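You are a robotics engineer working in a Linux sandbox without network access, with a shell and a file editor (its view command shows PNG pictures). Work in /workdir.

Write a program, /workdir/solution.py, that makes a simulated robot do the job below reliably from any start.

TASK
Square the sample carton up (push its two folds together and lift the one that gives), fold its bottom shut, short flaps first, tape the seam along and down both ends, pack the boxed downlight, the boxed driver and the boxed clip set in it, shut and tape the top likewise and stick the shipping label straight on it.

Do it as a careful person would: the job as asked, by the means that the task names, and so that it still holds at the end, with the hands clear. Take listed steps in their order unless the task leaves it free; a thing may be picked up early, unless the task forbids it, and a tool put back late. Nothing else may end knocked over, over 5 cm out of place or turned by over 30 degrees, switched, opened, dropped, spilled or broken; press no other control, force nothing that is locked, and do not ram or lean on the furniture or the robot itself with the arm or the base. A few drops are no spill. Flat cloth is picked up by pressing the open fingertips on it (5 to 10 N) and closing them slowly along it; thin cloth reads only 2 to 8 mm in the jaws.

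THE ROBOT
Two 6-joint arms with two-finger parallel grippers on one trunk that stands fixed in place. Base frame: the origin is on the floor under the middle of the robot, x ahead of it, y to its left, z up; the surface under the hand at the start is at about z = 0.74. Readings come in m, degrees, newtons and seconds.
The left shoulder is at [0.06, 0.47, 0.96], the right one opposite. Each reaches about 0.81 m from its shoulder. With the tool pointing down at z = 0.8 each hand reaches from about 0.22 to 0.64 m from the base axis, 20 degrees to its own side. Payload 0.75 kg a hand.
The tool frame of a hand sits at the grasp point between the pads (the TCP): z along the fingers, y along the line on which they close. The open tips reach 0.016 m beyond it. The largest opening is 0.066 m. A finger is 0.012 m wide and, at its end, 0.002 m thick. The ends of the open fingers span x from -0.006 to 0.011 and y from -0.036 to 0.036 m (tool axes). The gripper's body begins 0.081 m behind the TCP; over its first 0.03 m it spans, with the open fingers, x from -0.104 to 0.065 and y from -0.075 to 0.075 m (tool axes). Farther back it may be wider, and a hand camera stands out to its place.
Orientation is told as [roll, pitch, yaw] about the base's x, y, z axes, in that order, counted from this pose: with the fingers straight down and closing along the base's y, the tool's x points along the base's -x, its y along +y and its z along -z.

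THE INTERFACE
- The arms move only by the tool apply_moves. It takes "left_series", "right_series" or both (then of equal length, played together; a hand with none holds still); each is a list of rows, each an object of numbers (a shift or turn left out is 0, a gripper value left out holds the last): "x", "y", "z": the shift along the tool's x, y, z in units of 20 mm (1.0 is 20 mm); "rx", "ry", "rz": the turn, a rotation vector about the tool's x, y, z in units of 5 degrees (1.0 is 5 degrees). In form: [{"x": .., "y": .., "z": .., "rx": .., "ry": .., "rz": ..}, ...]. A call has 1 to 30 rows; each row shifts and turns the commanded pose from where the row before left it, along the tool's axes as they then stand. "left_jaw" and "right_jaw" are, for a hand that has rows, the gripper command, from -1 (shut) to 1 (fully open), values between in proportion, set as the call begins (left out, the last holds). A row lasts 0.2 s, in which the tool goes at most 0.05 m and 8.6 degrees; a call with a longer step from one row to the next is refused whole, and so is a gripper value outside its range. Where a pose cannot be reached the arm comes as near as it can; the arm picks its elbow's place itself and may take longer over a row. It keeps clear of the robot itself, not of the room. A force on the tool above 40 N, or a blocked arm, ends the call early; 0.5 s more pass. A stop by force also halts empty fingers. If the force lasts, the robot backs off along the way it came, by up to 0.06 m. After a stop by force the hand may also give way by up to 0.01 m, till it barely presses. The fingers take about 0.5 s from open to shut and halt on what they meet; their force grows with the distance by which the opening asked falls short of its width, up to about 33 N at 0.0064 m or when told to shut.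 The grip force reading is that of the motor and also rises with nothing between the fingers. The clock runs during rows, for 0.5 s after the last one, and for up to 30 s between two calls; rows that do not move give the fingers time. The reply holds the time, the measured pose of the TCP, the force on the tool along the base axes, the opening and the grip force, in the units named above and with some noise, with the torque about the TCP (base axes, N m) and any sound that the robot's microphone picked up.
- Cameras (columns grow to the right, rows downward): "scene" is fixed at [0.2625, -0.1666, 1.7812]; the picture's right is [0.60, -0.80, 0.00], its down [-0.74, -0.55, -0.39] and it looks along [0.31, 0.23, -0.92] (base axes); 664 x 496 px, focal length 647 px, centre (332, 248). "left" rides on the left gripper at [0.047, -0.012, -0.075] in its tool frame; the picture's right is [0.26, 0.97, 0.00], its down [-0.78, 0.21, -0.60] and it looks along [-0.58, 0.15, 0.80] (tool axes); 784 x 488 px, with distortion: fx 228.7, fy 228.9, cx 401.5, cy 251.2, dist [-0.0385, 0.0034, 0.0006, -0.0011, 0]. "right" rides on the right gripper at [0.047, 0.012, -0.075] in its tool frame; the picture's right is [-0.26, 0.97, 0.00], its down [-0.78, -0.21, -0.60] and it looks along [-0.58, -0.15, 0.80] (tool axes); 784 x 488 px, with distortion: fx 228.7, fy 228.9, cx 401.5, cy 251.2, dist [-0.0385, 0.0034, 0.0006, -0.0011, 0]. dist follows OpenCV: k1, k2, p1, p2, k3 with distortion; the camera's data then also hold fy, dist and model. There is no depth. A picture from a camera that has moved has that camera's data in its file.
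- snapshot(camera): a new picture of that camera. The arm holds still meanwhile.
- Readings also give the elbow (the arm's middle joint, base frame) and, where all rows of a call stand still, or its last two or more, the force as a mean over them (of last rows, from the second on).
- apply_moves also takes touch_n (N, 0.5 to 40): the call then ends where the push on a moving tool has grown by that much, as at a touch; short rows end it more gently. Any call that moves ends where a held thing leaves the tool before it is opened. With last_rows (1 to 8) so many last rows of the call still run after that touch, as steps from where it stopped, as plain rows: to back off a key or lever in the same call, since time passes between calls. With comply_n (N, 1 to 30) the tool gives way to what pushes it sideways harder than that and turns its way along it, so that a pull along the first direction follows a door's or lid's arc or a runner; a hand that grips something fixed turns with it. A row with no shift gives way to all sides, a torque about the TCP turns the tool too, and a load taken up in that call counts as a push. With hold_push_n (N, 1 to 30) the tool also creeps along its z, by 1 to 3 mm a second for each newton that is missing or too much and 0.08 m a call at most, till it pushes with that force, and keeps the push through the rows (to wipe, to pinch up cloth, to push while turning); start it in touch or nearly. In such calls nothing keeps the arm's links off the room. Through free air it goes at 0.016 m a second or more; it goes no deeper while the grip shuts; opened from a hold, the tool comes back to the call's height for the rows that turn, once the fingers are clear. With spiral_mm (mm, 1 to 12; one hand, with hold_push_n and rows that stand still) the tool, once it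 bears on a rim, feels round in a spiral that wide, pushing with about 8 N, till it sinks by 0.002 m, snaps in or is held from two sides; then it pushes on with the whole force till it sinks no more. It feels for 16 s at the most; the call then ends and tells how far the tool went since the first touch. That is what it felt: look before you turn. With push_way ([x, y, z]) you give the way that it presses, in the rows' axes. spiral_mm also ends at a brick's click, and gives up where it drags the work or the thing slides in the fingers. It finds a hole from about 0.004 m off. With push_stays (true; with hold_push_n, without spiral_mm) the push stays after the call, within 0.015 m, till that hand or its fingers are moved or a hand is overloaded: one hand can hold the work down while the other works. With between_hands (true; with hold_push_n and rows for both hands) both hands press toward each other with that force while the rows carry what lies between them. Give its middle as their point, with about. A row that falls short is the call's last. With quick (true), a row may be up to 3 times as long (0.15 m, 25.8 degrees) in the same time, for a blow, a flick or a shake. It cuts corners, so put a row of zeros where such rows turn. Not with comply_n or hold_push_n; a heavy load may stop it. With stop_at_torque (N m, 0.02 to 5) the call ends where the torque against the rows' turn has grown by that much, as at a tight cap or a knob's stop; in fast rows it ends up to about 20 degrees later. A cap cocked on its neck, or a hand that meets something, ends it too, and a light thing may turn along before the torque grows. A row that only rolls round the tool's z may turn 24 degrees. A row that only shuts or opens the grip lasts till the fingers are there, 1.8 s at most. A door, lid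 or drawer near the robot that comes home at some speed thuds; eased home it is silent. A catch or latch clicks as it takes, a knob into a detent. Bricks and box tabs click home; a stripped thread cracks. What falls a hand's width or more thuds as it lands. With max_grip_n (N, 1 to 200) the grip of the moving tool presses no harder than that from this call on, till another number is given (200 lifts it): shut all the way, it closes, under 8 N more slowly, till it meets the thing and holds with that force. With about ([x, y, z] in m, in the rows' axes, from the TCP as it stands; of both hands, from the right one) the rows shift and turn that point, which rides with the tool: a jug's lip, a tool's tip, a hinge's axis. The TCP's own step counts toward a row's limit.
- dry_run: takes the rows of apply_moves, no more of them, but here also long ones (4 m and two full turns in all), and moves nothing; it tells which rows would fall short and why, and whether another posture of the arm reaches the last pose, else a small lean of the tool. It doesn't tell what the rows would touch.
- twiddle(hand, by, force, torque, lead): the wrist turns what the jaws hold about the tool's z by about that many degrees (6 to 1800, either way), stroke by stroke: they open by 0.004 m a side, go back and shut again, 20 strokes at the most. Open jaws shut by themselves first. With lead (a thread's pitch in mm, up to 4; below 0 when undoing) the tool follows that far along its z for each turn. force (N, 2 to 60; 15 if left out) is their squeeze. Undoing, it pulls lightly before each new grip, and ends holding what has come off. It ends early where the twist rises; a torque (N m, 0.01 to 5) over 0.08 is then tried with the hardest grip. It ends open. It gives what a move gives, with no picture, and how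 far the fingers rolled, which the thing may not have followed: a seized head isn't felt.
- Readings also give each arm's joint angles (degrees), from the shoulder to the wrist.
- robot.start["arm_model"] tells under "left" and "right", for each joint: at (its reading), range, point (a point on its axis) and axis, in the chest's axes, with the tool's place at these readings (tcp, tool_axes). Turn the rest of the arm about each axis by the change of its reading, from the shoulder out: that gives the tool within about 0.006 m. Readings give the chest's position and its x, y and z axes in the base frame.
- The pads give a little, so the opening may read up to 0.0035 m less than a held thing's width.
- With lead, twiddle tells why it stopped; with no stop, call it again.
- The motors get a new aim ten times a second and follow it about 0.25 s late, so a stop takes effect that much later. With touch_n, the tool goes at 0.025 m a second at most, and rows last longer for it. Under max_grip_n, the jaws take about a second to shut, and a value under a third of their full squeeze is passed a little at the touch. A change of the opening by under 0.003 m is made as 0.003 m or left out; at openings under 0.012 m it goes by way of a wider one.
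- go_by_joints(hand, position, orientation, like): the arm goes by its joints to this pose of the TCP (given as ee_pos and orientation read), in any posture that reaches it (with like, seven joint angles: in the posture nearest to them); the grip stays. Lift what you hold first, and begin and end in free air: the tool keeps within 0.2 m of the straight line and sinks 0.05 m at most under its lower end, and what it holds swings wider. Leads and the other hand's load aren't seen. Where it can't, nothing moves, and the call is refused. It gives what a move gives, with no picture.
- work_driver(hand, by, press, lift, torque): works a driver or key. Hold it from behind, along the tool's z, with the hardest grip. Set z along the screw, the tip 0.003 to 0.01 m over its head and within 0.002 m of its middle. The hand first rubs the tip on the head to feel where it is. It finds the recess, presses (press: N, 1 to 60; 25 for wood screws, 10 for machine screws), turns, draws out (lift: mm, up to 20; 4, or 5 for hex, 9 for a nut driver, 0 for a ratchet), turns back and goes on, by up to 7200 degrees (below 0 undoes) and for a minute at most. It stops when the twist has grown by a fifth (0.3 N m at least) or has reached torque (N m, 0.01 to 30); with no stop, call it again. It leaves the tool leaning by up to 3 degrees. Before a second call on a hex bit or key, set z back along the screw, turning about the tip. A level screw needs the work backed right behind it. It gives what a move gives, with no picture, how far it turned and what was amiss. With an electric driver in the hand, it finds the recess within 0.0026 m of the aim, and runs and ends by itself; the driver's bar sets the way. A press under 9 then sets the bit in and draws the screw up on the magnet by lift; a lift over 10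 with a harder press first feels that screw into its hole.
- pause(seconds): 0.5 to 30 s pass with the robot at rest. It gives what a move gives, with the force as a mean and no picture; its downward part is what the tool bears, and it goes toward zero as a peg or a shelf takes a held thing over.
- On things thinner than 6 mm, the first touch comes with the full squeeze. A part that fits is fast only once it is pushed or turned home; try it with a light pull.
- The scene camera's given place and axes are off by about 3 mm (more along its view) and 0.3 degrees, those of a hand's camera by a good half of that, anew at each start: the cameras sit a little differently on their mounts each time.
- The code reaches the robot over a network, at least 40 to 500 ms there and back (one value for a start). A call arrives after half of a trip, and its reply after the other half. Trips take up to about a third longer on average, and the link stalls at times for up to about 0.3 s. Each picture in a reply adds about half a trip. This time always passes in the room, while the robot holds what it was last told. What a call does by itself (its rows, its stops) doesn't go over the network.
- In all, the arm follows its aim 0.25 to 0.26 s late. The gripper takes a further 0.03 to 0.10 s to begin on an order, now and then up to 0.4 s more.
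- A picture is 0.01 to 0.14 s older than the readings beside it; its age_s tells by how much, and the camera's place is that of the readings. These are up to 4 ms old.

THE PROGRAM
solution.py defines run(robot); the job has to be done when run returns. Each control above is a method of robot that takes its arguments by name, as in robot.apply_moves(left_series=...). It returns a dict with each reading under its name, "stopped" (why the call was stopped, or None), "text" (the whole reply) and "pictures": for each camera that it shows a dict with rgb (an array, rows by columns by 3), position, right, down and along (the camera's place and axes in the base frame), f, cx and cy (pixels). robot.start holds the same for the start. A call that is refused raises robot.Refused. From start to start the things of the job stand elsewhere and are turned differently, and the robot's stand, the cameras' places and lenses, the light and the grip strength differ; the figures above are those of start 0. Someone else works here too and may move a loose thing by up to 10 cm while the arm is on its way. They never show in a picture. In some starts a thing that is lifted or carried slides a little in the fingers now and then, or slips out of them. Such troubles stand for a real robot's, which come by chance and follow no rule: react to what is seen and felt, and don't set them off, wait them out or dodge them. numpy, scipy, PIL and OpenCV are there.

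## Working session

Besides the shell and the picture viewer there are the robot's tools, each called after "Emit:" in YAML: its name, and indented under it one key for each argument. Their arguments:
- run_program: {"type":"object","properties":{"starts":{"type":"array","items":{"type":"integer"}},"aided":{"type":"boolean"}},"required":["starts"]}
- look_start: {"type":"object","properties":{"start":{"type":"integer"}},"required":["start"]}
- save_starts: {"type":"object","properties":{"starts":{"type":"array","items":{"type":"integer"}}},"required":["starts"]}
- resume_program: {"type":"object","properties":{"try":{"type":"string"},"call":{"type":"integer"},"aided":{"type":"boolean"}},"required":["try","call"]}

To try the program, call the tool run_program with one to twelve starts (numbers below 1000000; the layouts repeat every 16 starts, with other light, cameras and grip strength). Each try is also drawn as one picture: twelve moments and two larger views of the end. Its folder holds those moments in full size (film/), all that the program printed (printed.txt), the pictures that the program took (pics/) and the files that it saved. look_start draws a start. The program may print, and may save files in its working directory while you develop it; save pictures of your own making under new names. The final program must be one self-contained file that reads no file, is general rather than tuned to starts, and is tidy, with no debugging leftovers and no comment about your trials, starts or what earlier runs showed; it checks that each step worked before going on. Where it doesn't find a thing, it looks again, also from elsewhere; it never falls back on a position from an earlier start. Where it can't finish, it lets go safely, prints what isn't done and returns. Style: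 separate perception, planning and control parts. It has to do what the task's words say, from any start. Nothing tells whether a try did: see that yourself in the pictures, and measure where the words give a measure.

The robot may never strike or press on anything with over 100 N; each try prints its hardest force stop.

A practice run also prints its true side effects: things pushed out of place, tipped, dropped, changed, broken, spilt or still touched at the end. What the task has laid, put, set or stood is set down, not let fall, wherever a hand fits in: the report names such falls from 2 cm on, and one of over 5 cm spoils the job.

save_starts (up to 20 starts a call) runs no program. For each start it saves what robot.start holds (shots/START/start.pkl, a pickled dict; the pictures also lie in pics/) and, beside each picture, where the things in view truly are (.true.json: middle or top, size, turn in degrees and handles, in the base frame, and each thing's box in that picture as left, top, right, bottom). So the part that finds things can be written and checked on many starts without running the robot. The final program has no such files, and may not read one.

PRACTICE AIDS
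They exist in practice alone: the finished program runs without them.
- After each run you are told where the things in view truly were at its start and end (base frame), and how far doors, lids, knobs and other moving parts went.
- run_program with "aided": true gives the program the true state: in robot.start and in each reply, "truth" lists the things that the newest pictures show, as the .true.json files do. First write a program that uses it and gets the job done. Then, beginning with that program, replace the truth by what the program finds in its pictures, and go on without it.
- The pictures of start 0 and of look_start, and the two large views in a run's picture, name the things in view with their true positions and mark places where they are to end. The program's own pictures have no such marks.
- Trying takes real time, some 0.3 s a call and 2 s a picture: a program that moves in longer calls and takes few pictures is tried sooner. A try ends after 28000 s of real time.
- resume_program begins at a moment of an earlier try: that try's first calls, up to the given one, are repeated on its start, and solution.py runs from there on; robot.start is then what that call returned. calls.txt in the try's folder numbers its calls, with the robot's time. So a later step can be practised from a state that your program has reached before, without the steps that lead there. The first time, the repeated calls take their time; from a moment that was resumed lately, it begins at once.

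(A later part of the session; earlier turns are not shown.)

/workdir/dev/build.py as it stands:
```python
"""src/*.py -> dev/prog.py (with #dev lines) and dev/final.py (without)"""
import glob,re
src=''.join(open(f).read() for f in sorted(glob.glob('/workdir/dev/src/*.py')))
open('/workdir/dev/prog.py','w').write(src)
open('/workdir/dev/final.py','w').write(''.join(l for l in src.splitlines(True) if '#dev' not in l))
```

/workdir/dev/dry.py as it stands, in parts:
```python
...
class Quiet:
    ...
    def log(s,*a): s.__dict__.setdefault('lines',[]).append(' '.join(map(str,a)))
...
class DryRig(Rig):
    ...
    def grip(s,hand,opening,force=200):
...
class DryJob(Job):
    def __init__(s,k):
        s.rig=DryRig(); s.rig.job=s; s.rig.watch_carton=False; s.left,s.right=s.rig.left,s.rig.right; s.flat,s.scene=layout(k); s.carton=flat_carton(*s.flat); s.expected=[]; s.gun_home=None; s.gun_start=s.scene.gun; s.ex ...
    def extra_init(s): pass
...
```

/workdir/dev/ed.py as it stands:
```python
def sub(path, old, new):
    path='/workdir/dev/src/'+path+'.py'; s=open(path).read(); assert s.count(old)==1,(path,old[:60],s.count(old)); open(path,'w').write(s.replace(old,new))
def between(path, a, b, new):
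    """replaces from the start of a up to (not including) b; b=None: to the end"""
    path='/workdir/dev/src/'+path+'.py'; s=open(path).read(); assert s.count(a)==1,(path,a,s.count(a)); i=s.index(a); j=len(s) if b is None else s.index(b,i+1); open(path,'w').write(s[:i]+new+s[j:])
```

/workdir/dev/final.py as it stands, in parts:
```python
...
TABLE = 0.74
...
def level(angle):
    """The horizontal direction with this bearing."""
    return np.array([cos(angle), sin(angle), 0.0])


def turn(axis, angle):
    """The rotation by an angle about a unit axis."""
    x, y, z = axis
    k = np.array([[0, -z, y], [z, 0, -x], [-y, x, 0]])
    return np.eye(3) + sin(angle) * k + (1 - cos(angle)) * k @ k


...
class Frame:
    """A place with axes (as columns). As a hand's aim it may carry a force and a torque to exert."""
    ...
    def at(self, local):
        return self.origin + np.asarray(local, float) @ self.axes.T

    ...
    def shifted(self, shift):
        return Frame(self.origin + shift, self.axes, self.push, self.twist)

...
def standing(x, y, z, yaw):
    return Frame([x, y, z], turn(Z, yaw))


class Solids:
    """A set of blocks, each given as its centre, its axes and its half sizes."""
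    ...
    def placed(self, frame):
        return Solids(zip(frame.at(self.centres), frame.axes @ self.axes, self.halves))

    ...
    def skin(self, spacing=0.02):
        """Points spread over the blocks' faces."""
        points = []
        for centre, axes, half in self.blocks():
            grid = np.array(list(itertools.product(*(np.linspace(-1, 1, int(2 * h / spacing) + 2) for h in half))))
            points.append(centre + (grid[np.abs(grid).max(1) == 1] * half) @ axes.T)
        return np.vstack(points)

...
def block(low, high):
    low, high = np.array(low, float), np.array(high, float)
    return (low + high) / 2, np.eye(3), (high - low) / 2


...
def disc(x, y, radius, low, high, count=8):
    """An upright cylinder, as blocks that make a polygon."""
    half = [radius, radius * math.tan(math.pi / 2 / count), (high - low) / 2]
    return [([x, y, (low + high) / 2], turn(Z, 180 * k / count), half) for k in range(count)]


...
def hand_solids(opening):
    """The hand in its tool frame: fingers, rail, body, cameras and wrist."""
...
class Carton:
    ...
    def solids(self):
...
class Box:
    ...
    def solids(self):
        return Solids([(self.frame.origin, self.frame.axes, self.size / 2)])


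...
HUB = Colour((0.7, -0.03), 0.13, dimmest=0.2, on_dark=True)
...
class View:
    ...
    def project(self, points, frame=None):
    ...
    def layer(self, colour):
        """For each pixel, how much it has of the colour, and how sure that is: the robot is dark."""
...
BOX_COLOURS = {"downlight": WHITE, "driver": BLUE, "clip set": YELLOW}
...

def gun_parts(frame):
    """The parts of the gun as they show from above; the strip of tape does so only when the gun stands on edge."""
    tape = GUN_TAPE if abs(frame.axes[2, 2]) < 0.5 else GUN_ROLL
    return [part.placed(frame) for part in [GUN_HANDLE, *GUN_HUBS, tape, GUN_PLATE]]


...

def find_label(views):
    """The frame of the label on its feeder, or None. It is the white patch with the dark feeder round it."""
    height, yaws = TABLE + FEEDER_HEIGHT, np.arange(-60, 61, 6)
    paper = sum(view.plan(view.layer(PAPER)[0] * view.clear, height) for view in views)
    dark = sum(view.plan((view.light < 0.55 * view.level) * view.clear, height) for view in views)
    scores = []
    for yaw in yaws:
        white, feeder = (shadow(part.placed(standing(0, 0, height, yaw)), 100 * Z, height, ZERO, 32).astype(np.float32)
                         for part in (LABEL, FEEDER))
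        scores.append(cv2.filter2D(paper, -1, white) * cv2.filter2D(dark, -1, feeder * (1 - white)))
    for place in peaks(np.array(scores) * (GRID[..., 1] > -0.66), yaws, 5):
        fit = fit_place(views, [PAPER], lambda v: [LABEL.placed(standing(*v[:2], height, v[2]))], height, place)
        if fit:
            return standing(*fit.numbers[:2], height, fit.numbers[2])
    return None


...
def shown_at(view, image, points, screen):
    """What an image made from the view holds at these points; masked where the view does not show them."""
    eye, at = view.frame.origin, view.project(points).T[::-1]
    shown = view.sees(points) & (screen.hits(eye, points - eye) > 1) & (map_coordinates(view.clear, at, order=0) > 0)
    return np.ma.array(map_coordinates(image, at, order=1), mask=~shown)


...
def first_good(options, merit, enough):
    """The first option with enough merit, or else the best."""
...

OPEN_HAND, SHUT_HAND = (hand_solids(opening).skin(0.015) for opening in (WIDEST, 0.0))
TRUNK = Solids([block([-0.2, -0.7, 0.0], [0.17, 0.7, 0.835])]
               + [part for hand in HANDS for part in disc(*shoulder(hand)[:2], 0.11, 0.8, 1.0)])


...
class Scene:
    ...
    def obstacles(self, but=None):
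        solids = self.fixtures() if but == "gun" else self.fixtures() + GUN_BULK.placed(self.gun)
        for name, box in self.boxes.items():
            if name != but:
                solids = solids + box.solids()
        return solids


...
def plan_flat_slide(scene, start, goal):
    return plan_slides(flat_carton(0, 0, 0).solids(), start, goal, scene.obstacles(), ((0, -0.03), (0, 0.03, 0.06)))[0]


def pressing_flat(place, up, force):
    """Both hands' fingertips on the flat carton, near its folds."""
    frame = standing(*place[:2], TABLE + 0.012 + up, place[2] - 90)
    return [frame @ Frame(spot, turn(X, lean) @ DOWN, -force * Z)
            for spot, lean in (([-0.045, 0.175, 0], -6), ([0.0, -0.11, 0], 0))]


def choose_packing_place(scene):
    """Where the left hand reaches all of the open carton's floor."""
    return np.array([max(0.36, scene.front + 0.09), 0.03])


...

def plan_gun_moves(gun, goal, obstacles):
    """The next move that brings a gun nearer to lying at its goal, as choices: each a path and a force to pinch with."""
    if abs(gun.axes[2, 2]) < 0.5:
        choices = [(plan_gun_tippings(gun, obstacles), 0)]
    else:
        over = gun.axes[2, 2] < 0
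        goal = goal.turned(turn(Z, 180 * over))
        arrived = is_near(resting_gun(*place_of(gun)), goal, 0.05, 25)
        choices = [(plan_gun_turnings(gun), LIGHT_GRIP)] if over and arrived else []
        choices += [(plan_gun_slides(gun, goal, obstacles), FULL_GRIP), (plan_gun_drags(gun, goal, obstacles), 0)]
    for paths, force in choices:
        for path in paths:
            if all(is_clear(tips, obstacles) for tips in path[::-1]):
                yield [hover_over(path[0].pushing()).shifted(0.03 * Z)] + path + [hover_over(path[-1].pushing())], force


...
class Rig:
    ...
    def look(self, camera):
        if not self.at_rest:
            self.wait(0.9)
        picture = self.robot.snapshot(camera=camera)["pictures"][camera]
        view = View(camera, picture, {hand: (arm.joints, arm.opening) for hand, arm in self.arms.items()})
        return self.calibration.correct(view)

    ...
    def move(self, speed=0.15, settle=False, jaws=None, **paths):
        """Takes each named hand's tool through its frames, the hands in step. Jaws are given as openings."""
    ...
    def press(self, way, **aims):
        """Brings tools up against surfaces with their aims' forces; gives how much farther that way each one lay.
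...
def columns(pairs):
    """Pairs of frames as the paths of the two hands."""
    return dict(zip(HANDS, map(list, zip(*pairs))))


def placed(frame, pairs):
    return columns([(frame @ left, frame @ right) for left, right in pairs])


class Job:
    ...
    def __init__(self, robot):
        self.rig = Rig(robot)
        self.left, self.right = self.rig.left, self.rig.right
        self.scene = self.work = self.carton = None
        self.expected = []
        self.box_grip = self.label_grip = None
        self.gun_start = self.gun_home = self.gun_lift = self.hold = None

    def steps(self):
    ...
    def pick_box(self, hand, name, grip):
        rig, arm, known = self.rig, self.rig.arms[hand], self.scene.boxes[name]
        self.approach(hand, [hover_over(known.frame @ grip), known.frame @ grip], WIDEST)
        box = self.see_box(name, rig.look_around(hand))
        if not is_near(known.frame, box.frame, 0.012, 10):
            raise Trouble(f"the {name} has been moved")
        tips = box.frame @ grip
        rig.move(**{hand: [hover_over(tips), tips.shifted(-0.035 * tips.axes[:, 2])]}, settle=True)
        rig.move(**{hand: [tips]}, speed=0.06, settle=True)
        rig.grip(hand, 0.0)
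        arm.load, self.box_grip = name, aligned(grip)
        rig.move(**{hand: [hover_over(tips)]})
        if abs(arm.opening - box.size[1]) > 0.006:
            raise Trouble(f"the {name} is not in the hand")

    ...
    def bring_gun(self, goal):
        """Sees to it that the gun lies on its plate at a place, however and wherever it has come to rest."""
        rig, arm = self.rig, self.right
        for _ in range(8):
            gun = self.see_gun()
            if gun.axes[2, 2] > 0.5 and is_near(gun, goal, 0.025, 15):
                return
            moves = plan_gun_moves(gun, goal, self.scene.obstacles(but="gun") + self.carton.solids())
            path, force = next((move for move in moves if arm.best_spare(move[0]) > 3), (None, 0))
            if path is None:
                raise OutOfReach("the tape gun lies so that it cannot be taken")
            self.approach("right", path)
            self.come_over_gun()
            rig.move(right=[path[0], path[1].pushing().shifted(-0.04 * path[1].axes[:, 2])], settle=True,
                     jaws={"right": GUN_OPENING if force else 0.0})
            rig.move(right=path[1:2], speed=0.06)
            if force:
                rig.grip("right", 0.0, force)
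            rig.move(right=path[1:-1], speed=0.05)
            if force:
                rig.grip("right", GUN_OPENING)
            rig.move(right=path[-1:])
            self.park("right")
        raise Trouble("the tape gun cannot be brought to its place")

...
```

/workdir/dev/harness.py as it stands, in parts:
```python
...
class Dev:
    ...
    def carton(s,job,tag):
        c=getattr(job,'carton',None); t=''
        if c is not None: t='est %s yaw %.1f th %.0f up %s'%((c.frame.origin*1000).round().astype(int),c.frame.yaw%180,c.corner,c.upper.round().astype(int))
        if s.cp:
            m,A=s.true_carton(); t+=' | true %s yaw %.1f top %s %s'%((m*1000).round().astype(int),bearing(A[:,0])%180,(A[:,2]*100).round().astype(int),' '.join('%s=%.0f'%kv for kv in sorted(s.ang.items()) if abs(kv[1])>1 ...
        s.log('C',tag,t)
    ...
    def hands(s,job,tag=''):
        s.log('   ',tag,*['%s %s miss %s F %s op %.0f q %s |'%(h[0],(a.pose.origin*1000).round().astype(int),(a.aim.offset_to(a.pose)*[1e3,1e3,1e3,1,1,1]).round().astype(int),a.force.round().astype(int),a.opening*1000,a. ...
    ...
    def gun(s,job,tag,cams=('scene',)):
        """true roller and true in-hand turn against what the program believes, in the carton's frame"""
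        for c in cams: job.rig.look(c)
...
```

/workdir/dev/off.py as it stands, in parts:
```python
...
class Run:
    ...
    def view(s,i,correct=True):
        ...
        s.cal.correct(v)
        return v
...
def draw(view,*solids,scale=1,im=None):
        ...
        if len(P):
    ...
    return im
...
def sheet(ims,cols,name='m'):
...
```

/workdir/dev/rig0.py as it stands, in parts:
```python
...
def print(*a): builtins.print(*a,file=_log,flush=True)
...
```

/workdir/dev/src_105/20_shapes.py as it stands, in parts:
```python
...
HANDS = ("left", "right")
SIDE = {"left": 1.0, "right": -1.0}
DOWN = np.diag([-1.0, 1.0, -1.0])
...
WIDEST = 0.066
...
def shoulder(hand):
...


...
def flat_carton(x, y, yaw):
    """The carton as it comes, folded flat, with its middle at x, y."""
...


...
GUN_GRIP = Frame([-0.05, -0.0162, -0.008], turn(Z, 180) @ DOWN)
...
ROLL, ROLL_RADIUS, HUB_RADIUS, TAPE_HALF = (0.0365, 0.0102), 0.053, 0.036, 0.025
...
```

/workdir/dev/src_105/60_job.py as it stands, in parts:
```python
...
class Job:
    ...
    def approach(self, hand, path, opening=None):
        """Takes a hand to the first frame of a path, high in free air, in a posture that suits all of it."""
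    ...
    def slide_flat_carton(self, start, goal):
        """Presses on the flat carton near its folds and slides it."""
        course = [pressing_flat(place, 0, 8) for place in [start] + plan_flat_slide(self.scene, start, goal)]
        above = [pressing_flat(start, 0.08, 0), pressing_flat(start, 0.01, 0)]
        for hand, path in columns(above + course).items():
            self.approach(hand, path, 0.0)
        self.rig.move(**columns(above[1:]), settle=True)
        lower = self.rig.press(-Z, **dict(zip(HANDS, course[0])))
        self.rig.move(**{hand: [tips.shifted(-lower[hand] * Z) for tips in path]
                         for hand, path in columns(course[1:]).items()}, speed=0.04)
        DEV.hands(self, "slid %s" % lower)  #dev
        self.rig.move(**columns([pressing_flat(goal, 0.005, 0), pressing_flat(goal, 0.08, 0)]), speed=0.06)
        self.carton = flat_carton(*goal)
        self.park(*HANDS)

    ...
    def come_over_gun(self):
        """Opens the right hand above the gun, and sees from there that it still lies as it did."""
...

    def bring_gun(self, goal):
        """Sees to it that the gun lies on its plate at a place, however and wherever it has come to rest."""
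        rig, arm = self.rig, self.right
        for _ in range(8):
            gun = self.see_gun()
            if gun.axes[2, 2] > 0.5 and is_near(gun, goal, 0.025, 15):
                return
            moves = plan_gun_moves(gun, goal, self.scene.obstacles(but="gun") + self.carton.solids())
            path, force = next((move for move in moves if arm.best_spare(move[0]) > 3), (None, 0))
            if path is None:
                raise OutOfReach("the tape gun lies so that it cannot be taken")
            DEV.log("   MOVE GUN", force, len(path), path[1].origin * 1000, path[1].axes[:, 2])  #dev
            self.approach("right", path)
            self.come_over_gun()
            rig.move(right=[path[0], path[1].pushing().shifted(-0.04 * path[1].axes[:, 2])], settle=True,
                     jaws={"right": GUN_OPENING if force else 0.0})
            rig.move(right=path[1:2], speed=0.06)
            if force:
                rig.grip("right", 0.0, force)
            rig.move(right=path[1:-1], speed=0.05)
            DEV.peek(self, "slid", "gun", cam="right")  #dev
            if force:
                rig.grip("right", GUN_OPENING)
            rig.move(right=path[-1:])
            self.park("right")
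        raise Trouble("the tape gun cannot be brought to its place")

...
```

```bash
cd /workdir; cat > /tmp/e.py <<'E'
from ed import *
sub('30_perception','''def find_label(views):''','''def shows_gun(view, gun):
    """Whether a view shows red where the gun's handle or its hub should be. It need not show the rest."""
    handle = [(x, GUN_GRIP.origin[1], 0.0) for x in np.linspace(-0.14, -0.04, 6)]
    hub = [np.r_[ROLL, math.copysign(TAPE_HALF, gun.axes[2, 2])] + 0.015 * level(way) for way in range(0, 360, 60)]
    reds = [shown_at(view, view.layer(HUB)[0], gun.at(spots), TRUNK).compressed() for spots in (handle, hub)]
    return any(len(red) > 3 and red.min() > 0.5 for red in reds)


def find_label(views):''')
sub('42_plan_room','''TRUNK = Solids([block([-0.2, -0.7, 0.0], [0.17, 0.7, 0.835])]
               + [part for hand in HANDS for part in disc(*shoulder(hand)[:2], 0.11, 0.8, 1.0)])
''','')
sub('60_job','''            self.approach("right", path)
            self.come_over_gun()
''','''            self.approach("right", path, WIDEST)
            if not shows_gun(rig.look("right"), gun):
                self.come_over_gun()
            self.gun_home = self.gun_home or gun
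''')
between('42_plan_room','def pressing_flat(','def choose_packing_place','''def plan_pressing_flat(hand, places, lean):
    """A hand's fingertips come down on the flat carton near its fold, go with it through some places, and rise.

    The more the hand leans, the farther it reaches across the table.
    """
    def tips(place, up, force):
        frame = standing(*place[:2], TABLE + 0.012 + up, place[2] - 90)
        return frame @ Frame(spot, turn(X, -SIDE[hand] * (least + lean)) @ DOWN, -force * Z)

    spot, least = ([-0.045, 0.175, 0], 6) if hand == "left" else ([0.0, -0.11, 0], 0)
    return ([tips(places[0], up, 0) for up in (0.08, 0.01)] + [tips(place, 0, 8) for place in places]
            + [tips(places[-1], up, 0) for up in (0.005, 0.08)])


''')
between('60_job','''        course = [pressing_flat(place, 0, 8)''','''        self.carton = flat_carton(*goal)
''','''        rig, places = self.rig, [start] + plan_flat_slide(self.scene, start, goal)
        paths = {hand: first_good((plan_pressing_flat(hand, places, lean) for lean in (0, 12, 24)), arm.best_spare, 4.0)
                 for hand, arm in rig.arms.items()}
        for hand in HANDS:
            self.approach(hand, paths[hand], 0.0)
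        rig.move(**{hand: paths[hand][1:2] for hand in HANDS}, settle=True)
        lower = rig.press(-Z, **{hand: paths[hand][2] for hand in HANDS})
        rig.move(**{hand: [tips.shifted(-lower[hand] * Z) for tips in paths[hand][3:-2]] for hand in HANDS}, speed=0.04)
        rig.move(**{hand: paths[hand][-2:] for hand in HANDS}, speed=0.06)
''')
E
./py /tmp/e.py; grep -n "def shoulder" -B2 -A6 dev/src/20_shapes.py; grep -n "columns\|def between" dev/src/*.py dev/ed.py; sed -n 1,18p dev/src/60_job.py; sed -n '/def slide_flat_carton/,/def square_up/p' dev/src/60_job.py; grep -n "Not done" dev/src/*.py; sed -n '/def take_label/,$p' dev/src/60_job.py | grep -v "#dev"
```

```text
19-
20-
21:def shoulder(hand):
22-    return np.array([0.06, 0.47 * SIDE[hand], 0.96])
23-
24-
25-class Posture:
26-    """Where an arm's parts are at given joint angles."""
27-
dev/src/10_geometry.py:96:    """A place with axes (as columns). As a hand's aim it may carry a force and a torque to exert."""
dev/src/60_job.py:7:def columns(pairs):
dev/src/60_job.py:13:    return columns([(frame @ left, frame @ right) for left, right in pairs])
dev/ed.py:3:def between(path, a, b, new):


# ======================================================================================
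# The job
# ======================================================================================

def columns(pairs):
    """Pairs of frames as the paths of the two hands."""
    return dict(zip(HANDS, map(list, zip(*pairs))))


def placed(frame, pairs):
    return columns([(frame @ left, frame @ right) for left, right in pairs])


class Job:
    """The steps of the job, and what is known of the things. A step may be begun anew after a trouble."""

    def slide_flat_carton(self, start, goal):
        """Presses on the flat carton near its folds and slides it."""
        rig, places = self.rig, [start] + plan_flat_slide(self.scene, start, goal)
        paths = {hand: first_good((plan_pressing_flat(hand, places, lean) for lean in (0, 12, 24)), arm.best_spare, 4.0)
                 for hand, arm in rig.arms.items()}
        for hand in HANDS:
            self.approach(hand, paths[hand], 0.0)
        rig.move(**{hand: paths[hand][1:2] for hand in HANDS}, settle=True)
        lower = rig.press(-Z, **{hand: paths[hand][2] for hand in HANDS})
        rig.move(**{hand: [tips.shifted(-lower[hand] * Z) for tips in paths[hand][3:-2]] for hand in HANDS}, speed=0.04)
        rig.move(**{hand: paths[hand][-2:] for hand in HANDS}, speed=0.06)
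        self.carton = flat_carton(*goal)
        self.park(*HANDS)

    # ---- squaring the carton up and turning it

    def square_up(self):
dev/src/60_job.py:539:            print("Not done: some of a seam is still bare")
dev/src/60_job.py:866:            print("Not done:", "; ".join(words for words, _ in steps[done:]))
    def take_label(self):
        """Peels the label off its feeder, and makes the hinge of its pinched third the tool."""
        rig, arm = self.rig, self.right
        grip = self.label_grip = plan_label_grip(arm, self.scene, self.carton)
        lay = [frame @ grip.tips for frame in grip.laying(self.carton.frame @ LABEL_PLACE)]
        self.approach("right", grip.taking(self.scene.label) + grip.peeling(self.scene.label) + lay, LABEL_OPENING)
        known, self.scene.label = self.scene.label, self.see_label(self.scene.label, rig.look_around("right"))
        if norm(self.scene.label.origin - known.origin) > 0.015:
            raise Trouble("the label has been moved")
        take = grip.taking(self.scene.label)
        rig.move(right=take[:3], speed=0.1, settle=True)
        rig.move(right=take[3:], speed=0.04, settle=True)
        rig.grip("right", 0.0)
        rig.move(right=grip.peeling(self.scene.label), speed=0.04)
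        arm.tool = FINGERTIP @ grip.tips.inverse()

    def lay_label(self):
        """Lays the label on the carton's top, beside the seam. The left hand holds it there while the right one leaves."""
        rig, arm = self.rig, self.right
        self.take_label()
        self.see_carton()
        grip, place = self.label_grip, self.carton.frame @ LABEL_PLACE
        lay = grip.laying(place)
        rig.move(right=lay[:2], speed=0.1, settle=True)
        find = partial(fit_held_label, held=arm.pose, droops=LABEL_DROOPS, screen=self.carton.solids())
        arm.tool = arm.tcp.inverse() @ self.search("label in the hand", find, place.origin)
        rig.move(right=lay[1:2], speed=0.04, settle=True)
        rig.move(right=lay[2:], speed=0.02)
        arm.unload()
        self.dab(place, [(THIRD, 0.0), (0.01, 0.0), (0.028, 0.0)])
        rig.grip("right", 0.012)
        leave = grip.leaving(arm.aim)
        rig.move(right=leave[:2], speed=0.02)
        rig.move(right=leave[2:])
        self.park("right")

    def press_label(self):
        self.dab(self.carton.frame @ LABEL_PLACE, [(x * THIRD, y) for y in (0.0, 0.024, -0.024) for x in (0, -1.1, 1.1)])
        self.rig.move(left=[self.left.aim.pushing().shifted(0.07 * Z)])
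        self.park("left")
        self.see_carton()
        label = self.see_label(self.carton.frame @ LABEL_PLACE)
        if abs(wrap(label.yaw - self.carton.frame.yaw, 180)) > 8:
            raise Trouble("the label lies askew")

    def dab(self, label, spots):
        """Presses the left fingertips on one spot of the label after another, and stays on the last."""
        rig = self.rig
        if self.left.parked:
            self.approach("left", [dabbing(label, *spots[0], up=0.08), dabbing(label, THIRD), dabbing(label, -THIRD)], 0.0)
        else:
            rig.move(left=[self.left.aim.pushing().shifted(0.012 * Z)], speed=0.04)
        rig.move(left=[dabbing(label, *spots[0], up=0.012)], settle=True)
        label = label.shifted(-Z * rig.press(-Z, left=dabbing(label, *spots[0], 8))["left"])
        path = [self.left.aim]
        for spot in spots[1:]:
            path += [path[-1].pushing().shifted(0.01 * Z), dabbing(label, *spot, up=0.01)] + [dabbing(label, *spot, 8)] * 3
        rig.move(left=path[1:], speed=0.04)


def run(robot):
    job = Job(robot)
    steps = job.steps()
    for done, (_, step) in enumerate(steps):
        try:
            job.persist(step)
        except Exception:
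            print("Not done:", "; ".join(words for words, _ in steps[done:]))
            return
    print("The carton is packed, taped and labelled.")
```

```bash
cd /workdir; cat > /tmp/e.py <<'E'
from ed import *
sub('42_plan_room','''OPEN_HAND, SHUT_HAND = (hand_solids(opening).skin(0.015) for opening in (WIDEST, 0.0))
''','''OPEN_HAND, SHUT_HAND = (hand_solids(opening).skin(0.015) for opening in (WIDEST, 0.0))
TRUNK = Solids([block([-0.2, -0.7, 0.0], [0.17, 0.7, 0.835])]
               + [part for hand in HANDS for part in disc(*shoulder(hand)[:2], 0.11, 0.8, 1.0)])
''')
sub('30_perception','def shows_gun(view, gun):','def shows_gun(view, gun, screen):')
sub('30_perception','gun.at(spots), TRUNK)','gun.at(spots), screen)')
sub('60_job','''        rig, arm = self.rig, self.right
        for _ in range(8):
''','''        rig, arm, obstacles = self.rig, self.right, self.scene.obstacles(but="gun") + self.carton.solids()
        for _ in range(8):
''')
sub('60_job','''plan_gun_moves(gun, goal, self.scene.obstacles(but="gun") + self.carton.solids())''','plan_gun_moves(gun, goal, obstacles)')
sub('60_job','shows_gun(rig.look("right"), gun)','shows_gun(rig.look("right"), gun, obstacles)')
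between('60_job','def columns(pairs):','class Job:','''def placed(frame, pairs):
    """Pairs of frames, given in another frame, as the paths of the two hands."""
    return {hand: [frame @ pair[i] for pair in pairs] for i, hand in enumerate(HANDS)}


''')
sub('60_job','''        self.expected = []
        self.box_grip''','''        self.expected, self.undone = [], []
        self.box_grip''')
sub('60_job','''            print("Not done: some of a seam is still bare")
''','''            self.undone.append(f"taping all of the {'top' if self.carton.closed_below else 'bottom'} seam")
''')
between('60_job','''            print("Not done:", "; ".join''',None,'''            job.undone += [words for words, _ in steps[done:]]
            break
    print("Not done: " + "; ".join(job.undone) if job.undone else "The carton is packed, taped and labelled.")
''')
sub('60_job','''        rig.move(**{hand: [tips]}, speed=0.06, settle=True)
        rig.grip(hand, 0.0)
        arm.load, self.box_grip''','''        DEV.log("   CLOSE", name, "%.2f" % box_in_sight(rig.look(hand), name, box, self.carton.solids()))  #dev
        rig.move(**{hand: [tips]}, speed=0.06, settle=True)
        rig.grip(hand, 0.0)
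        arm.load, self.box_grip''')
sub('30_perception','''def gun_parts(frame):''','''def box_in_sight(view, name, box, screen):
    """The share of a box's top, as far as the view shows it, that has the box's colour."""
    spots = np.array(list(itertools.product(np.linspace(-0.45, 0.45, 15), np.linspace(-0.45, 0.45, 7), [0.5])))
    shares = shown_at(view, view.layer(BOX_COLOURS[name])[0], box.frame.at(spots * box.size), screen).compressed()
    return np.mean(shares > 0.3) if len(shares) else 1.0


def gun_parts(frame):''')
E
./py /tmp/e.py; python3 dev/build.py; sed -i 's/s.expected=\[\]; s.gun_home/s.expected=[]; s.undone=[]; s.gun_home/' dev/dry.py; echo "prog.box_in_sight=lambda *a:1.0" >> dev/dry_more.py
cat > dev/t_over.py <<'E'
from off import *
for r,c,g in (('104_start2',136,(0.582,-0.635,133,1)),('104_start10',140,None),('104_start9',123,None)):
    R=Run(r); v=R.at(c); gun=R.job.scene.gun; scr=R.job.scene.obstacles(but='gun')
    print(r,gun.origin*1000,gun.yaw,shows_gun(v,gun,scr),[shows_gun(v,gun.shifted(d),scr) for d in (0.04*X,-0.04*X,0.04*Y,-0.04*Y)])
E
./py dev/t_over.py; timeout 200 ./py dev/dryrand.py "(117,138)" | cut -c1-400; cat dev/harness.py | sed -n '/^def run/,$p'
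```

```text
104_start2 [ 583. -636.  767.] 132.65958223636173 False [False, False, False, False]
104_start10 [ 509.6 -108.8  769. ] 151.18235038875417 True [False, False, False, False]
104_start9 [ 603.9 -143.5  769. ] 103.62084783258976 True [False, False, False, False]
117 front 188 flat 413 -240 86 gun 467 -562 -8 label 610 -404 0 | 526 282 74 | 513 85 80 | 245 78 88 26s 
138 front 238 flat 488 50 107 gun 510 -382 -13 label 674 -205 -16 | 537 440 166 | 306 328 -18 | 507 353 -178 26s 
def run(robot,until=None,extra=None,skip=False,tries=3,steps=99):
    dev=prog.DEV=Dev(); t0=time.time(); wrapped=Robot(robot,dev)
    if robot.start.get('truth'): dev.merge(robot.start['truth'])
    if robot.start['time_s']>0: job,index=dev.resume(robot.start); job.rig.robot=wrapped; job.__dict__.setdefault('gun_start',job.gun_home or job.scene.gun)
    else: job,index=Job(wrapped),0
    first=index
    try:
        while not skip and index<min(first+steps,len(job.steps())):
            words,step=job.steps()[index]; dev.index=index
            if until and until in words: break
            job.persist(step,tries=tries); index+=1
            dev.mark(job,index,job.steps()[index][0] if index<len(job.steps()) else 'end')
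        if extra: extra(job,dev,lambda name:dev.mark(job,index,name))
    except Exception: dev.log('EXC',traceback.format_exc().splitlines()[-1])
    job.rig.robot=None
    pickle.dump(dict(job=job,views=dev.views,moves=dev.moves,asks=dev.asks),open('dev.pkl','wb'))
    dev.log('END real %.0f s cpu %.0f s'%(time.time()-t0,time.process_time()))Traceback (most recent call last):
  File "/tmp/e.py", line 32, in <module>
    sub('60_job','''        rig.move(**{hand: [tips]}, speed=0.06, settle=True)
    ~~~^^^^^^^^^^^^^^^^^^^^^^^^^^^^^^^^^^^^^^^^^^^^^^^^^^^^^^^^^^^^^^^^^^^^^^^^
            rig.grip(hand, 0.0)
            ^^^^^^^^^^^^^^^^^^^
    ...<2 lines>...
            rig.grip(hand, 0.0)
            ^^^^^^^^^^^^^^^^^^^
            arm.load, self.box_grip''')
            ^^^^^^^^^^^^^^^^^^^^^^^^^^^
  File "/workdir/dev/ed.py", line 2, in sub
    path='/workdir/dev/src/'+path+'.py'; s=open(path).read(); assert s.count(old)==1,(path,old[:60],s.count(old)); open(path,'w').write(s.replace(old,new))
                                                                     ^^^^^^^^^^^^^^^
AssertionError: ('/workdir/dev/src/60_job.py', '        rig.move(**{hand: [tips]}, speed=0.06, settle=True)\n', 0)
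```

```bash
cd /workdir; cat > /tmp/e.py <<'E'
from ed import *
sub('60_job','''        rig.move(**{hand: [tips]}, speed=0.06, settle=True)
''','''        DEV.log("   CLOSE", name, "%.2f" % box_in_sight(rig.look(hand), name, box, self.carton.solids()))  #dev
        rig.move(**{hand: [tips]}, speed=0.06, settle=True)
''')
sub('30_perception','''def gun_parts(frame):''','''def box_in_sight(view, name, box, screen):
    """The share of a box's top, as far as the view shows it, that has the box's colour."""
    spots = np.array(list(itertools.product(np.linspace(-0.45, 0.45, 15), np.linspace(-0.45, 0.45, 7), [0.5])))
    shares = shown_at(view, view.layer(BOX_COLOURS[name])[0], box.frame.at(spots * box.size), screen).compressed()
    return np.mean(shares > 0.3) if len(shares) else 1.0


def gun_parts(frame):''')
E
./py /tmp/e.py; python3 dev/build.py; cat > dev/t_over.py <<'E'
from off import *
R=Run('104_start2'); v=R.at(136); gun=R.job.scene.gun; scr=R.job.scene.obstacles(but='gun')
handle = [(x, GUN_GRIP.origin[1], 0.0) for x in np.linspace(-0.14, -0.04, 6)]
print(shown_at(v,v.layer(HUB)[0],gun.at(handle),scr), v.project(gun.at(handle)))
im=draw(v,*gun_parts(gun)); sheet([im[:250,250:600],(v.layer(HUB)[0][:250,250:600,None]*[255,255,255]).astype('u1')],2)
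E
./py dev/t_over.py
```

```text
[1.0 1.0 1.0 1.0 1.0 0.0] [[404.2 181.9]
 [399.5 165.9]
 [394.1 147.2]
 [387.7 125. ]
 [379.9  98.3]
 [370.3  65.8]]
```

View /workdir/pics/m.png

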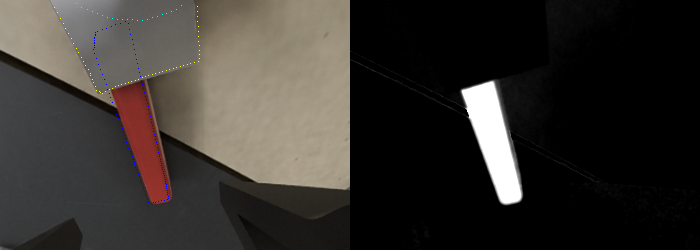

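```bash
cd /workdir; sed -i 's/np.linspace(-0.14, -0.04, 6)/np.linspace(-0.14, -0.06, 6)/' dev/src/30_perception.py; python3 dev/build.py; timeout 100 ./py dev/dry.py 1,14 | cut -c1-200 | grep -i "fail\|work\|error"; cat dev/stub.py; cp dev/stub.py solution.py
```

```text
1 work [385. -40.] l:dri l:cli    label grip LabelGrip(pitch=16, skew=0) 1.5407490166069238 1043s/26s 
14 work [385. -40.] l:dow l:dri    label grip LabelGrip(pitch=28, skew=0) 1.5816895204965127 1040s/28s 
import sys; sys.path.insert(0,'/workdir/dev')
import harness
def run(robot): harness.run(robot,tries=3)
```

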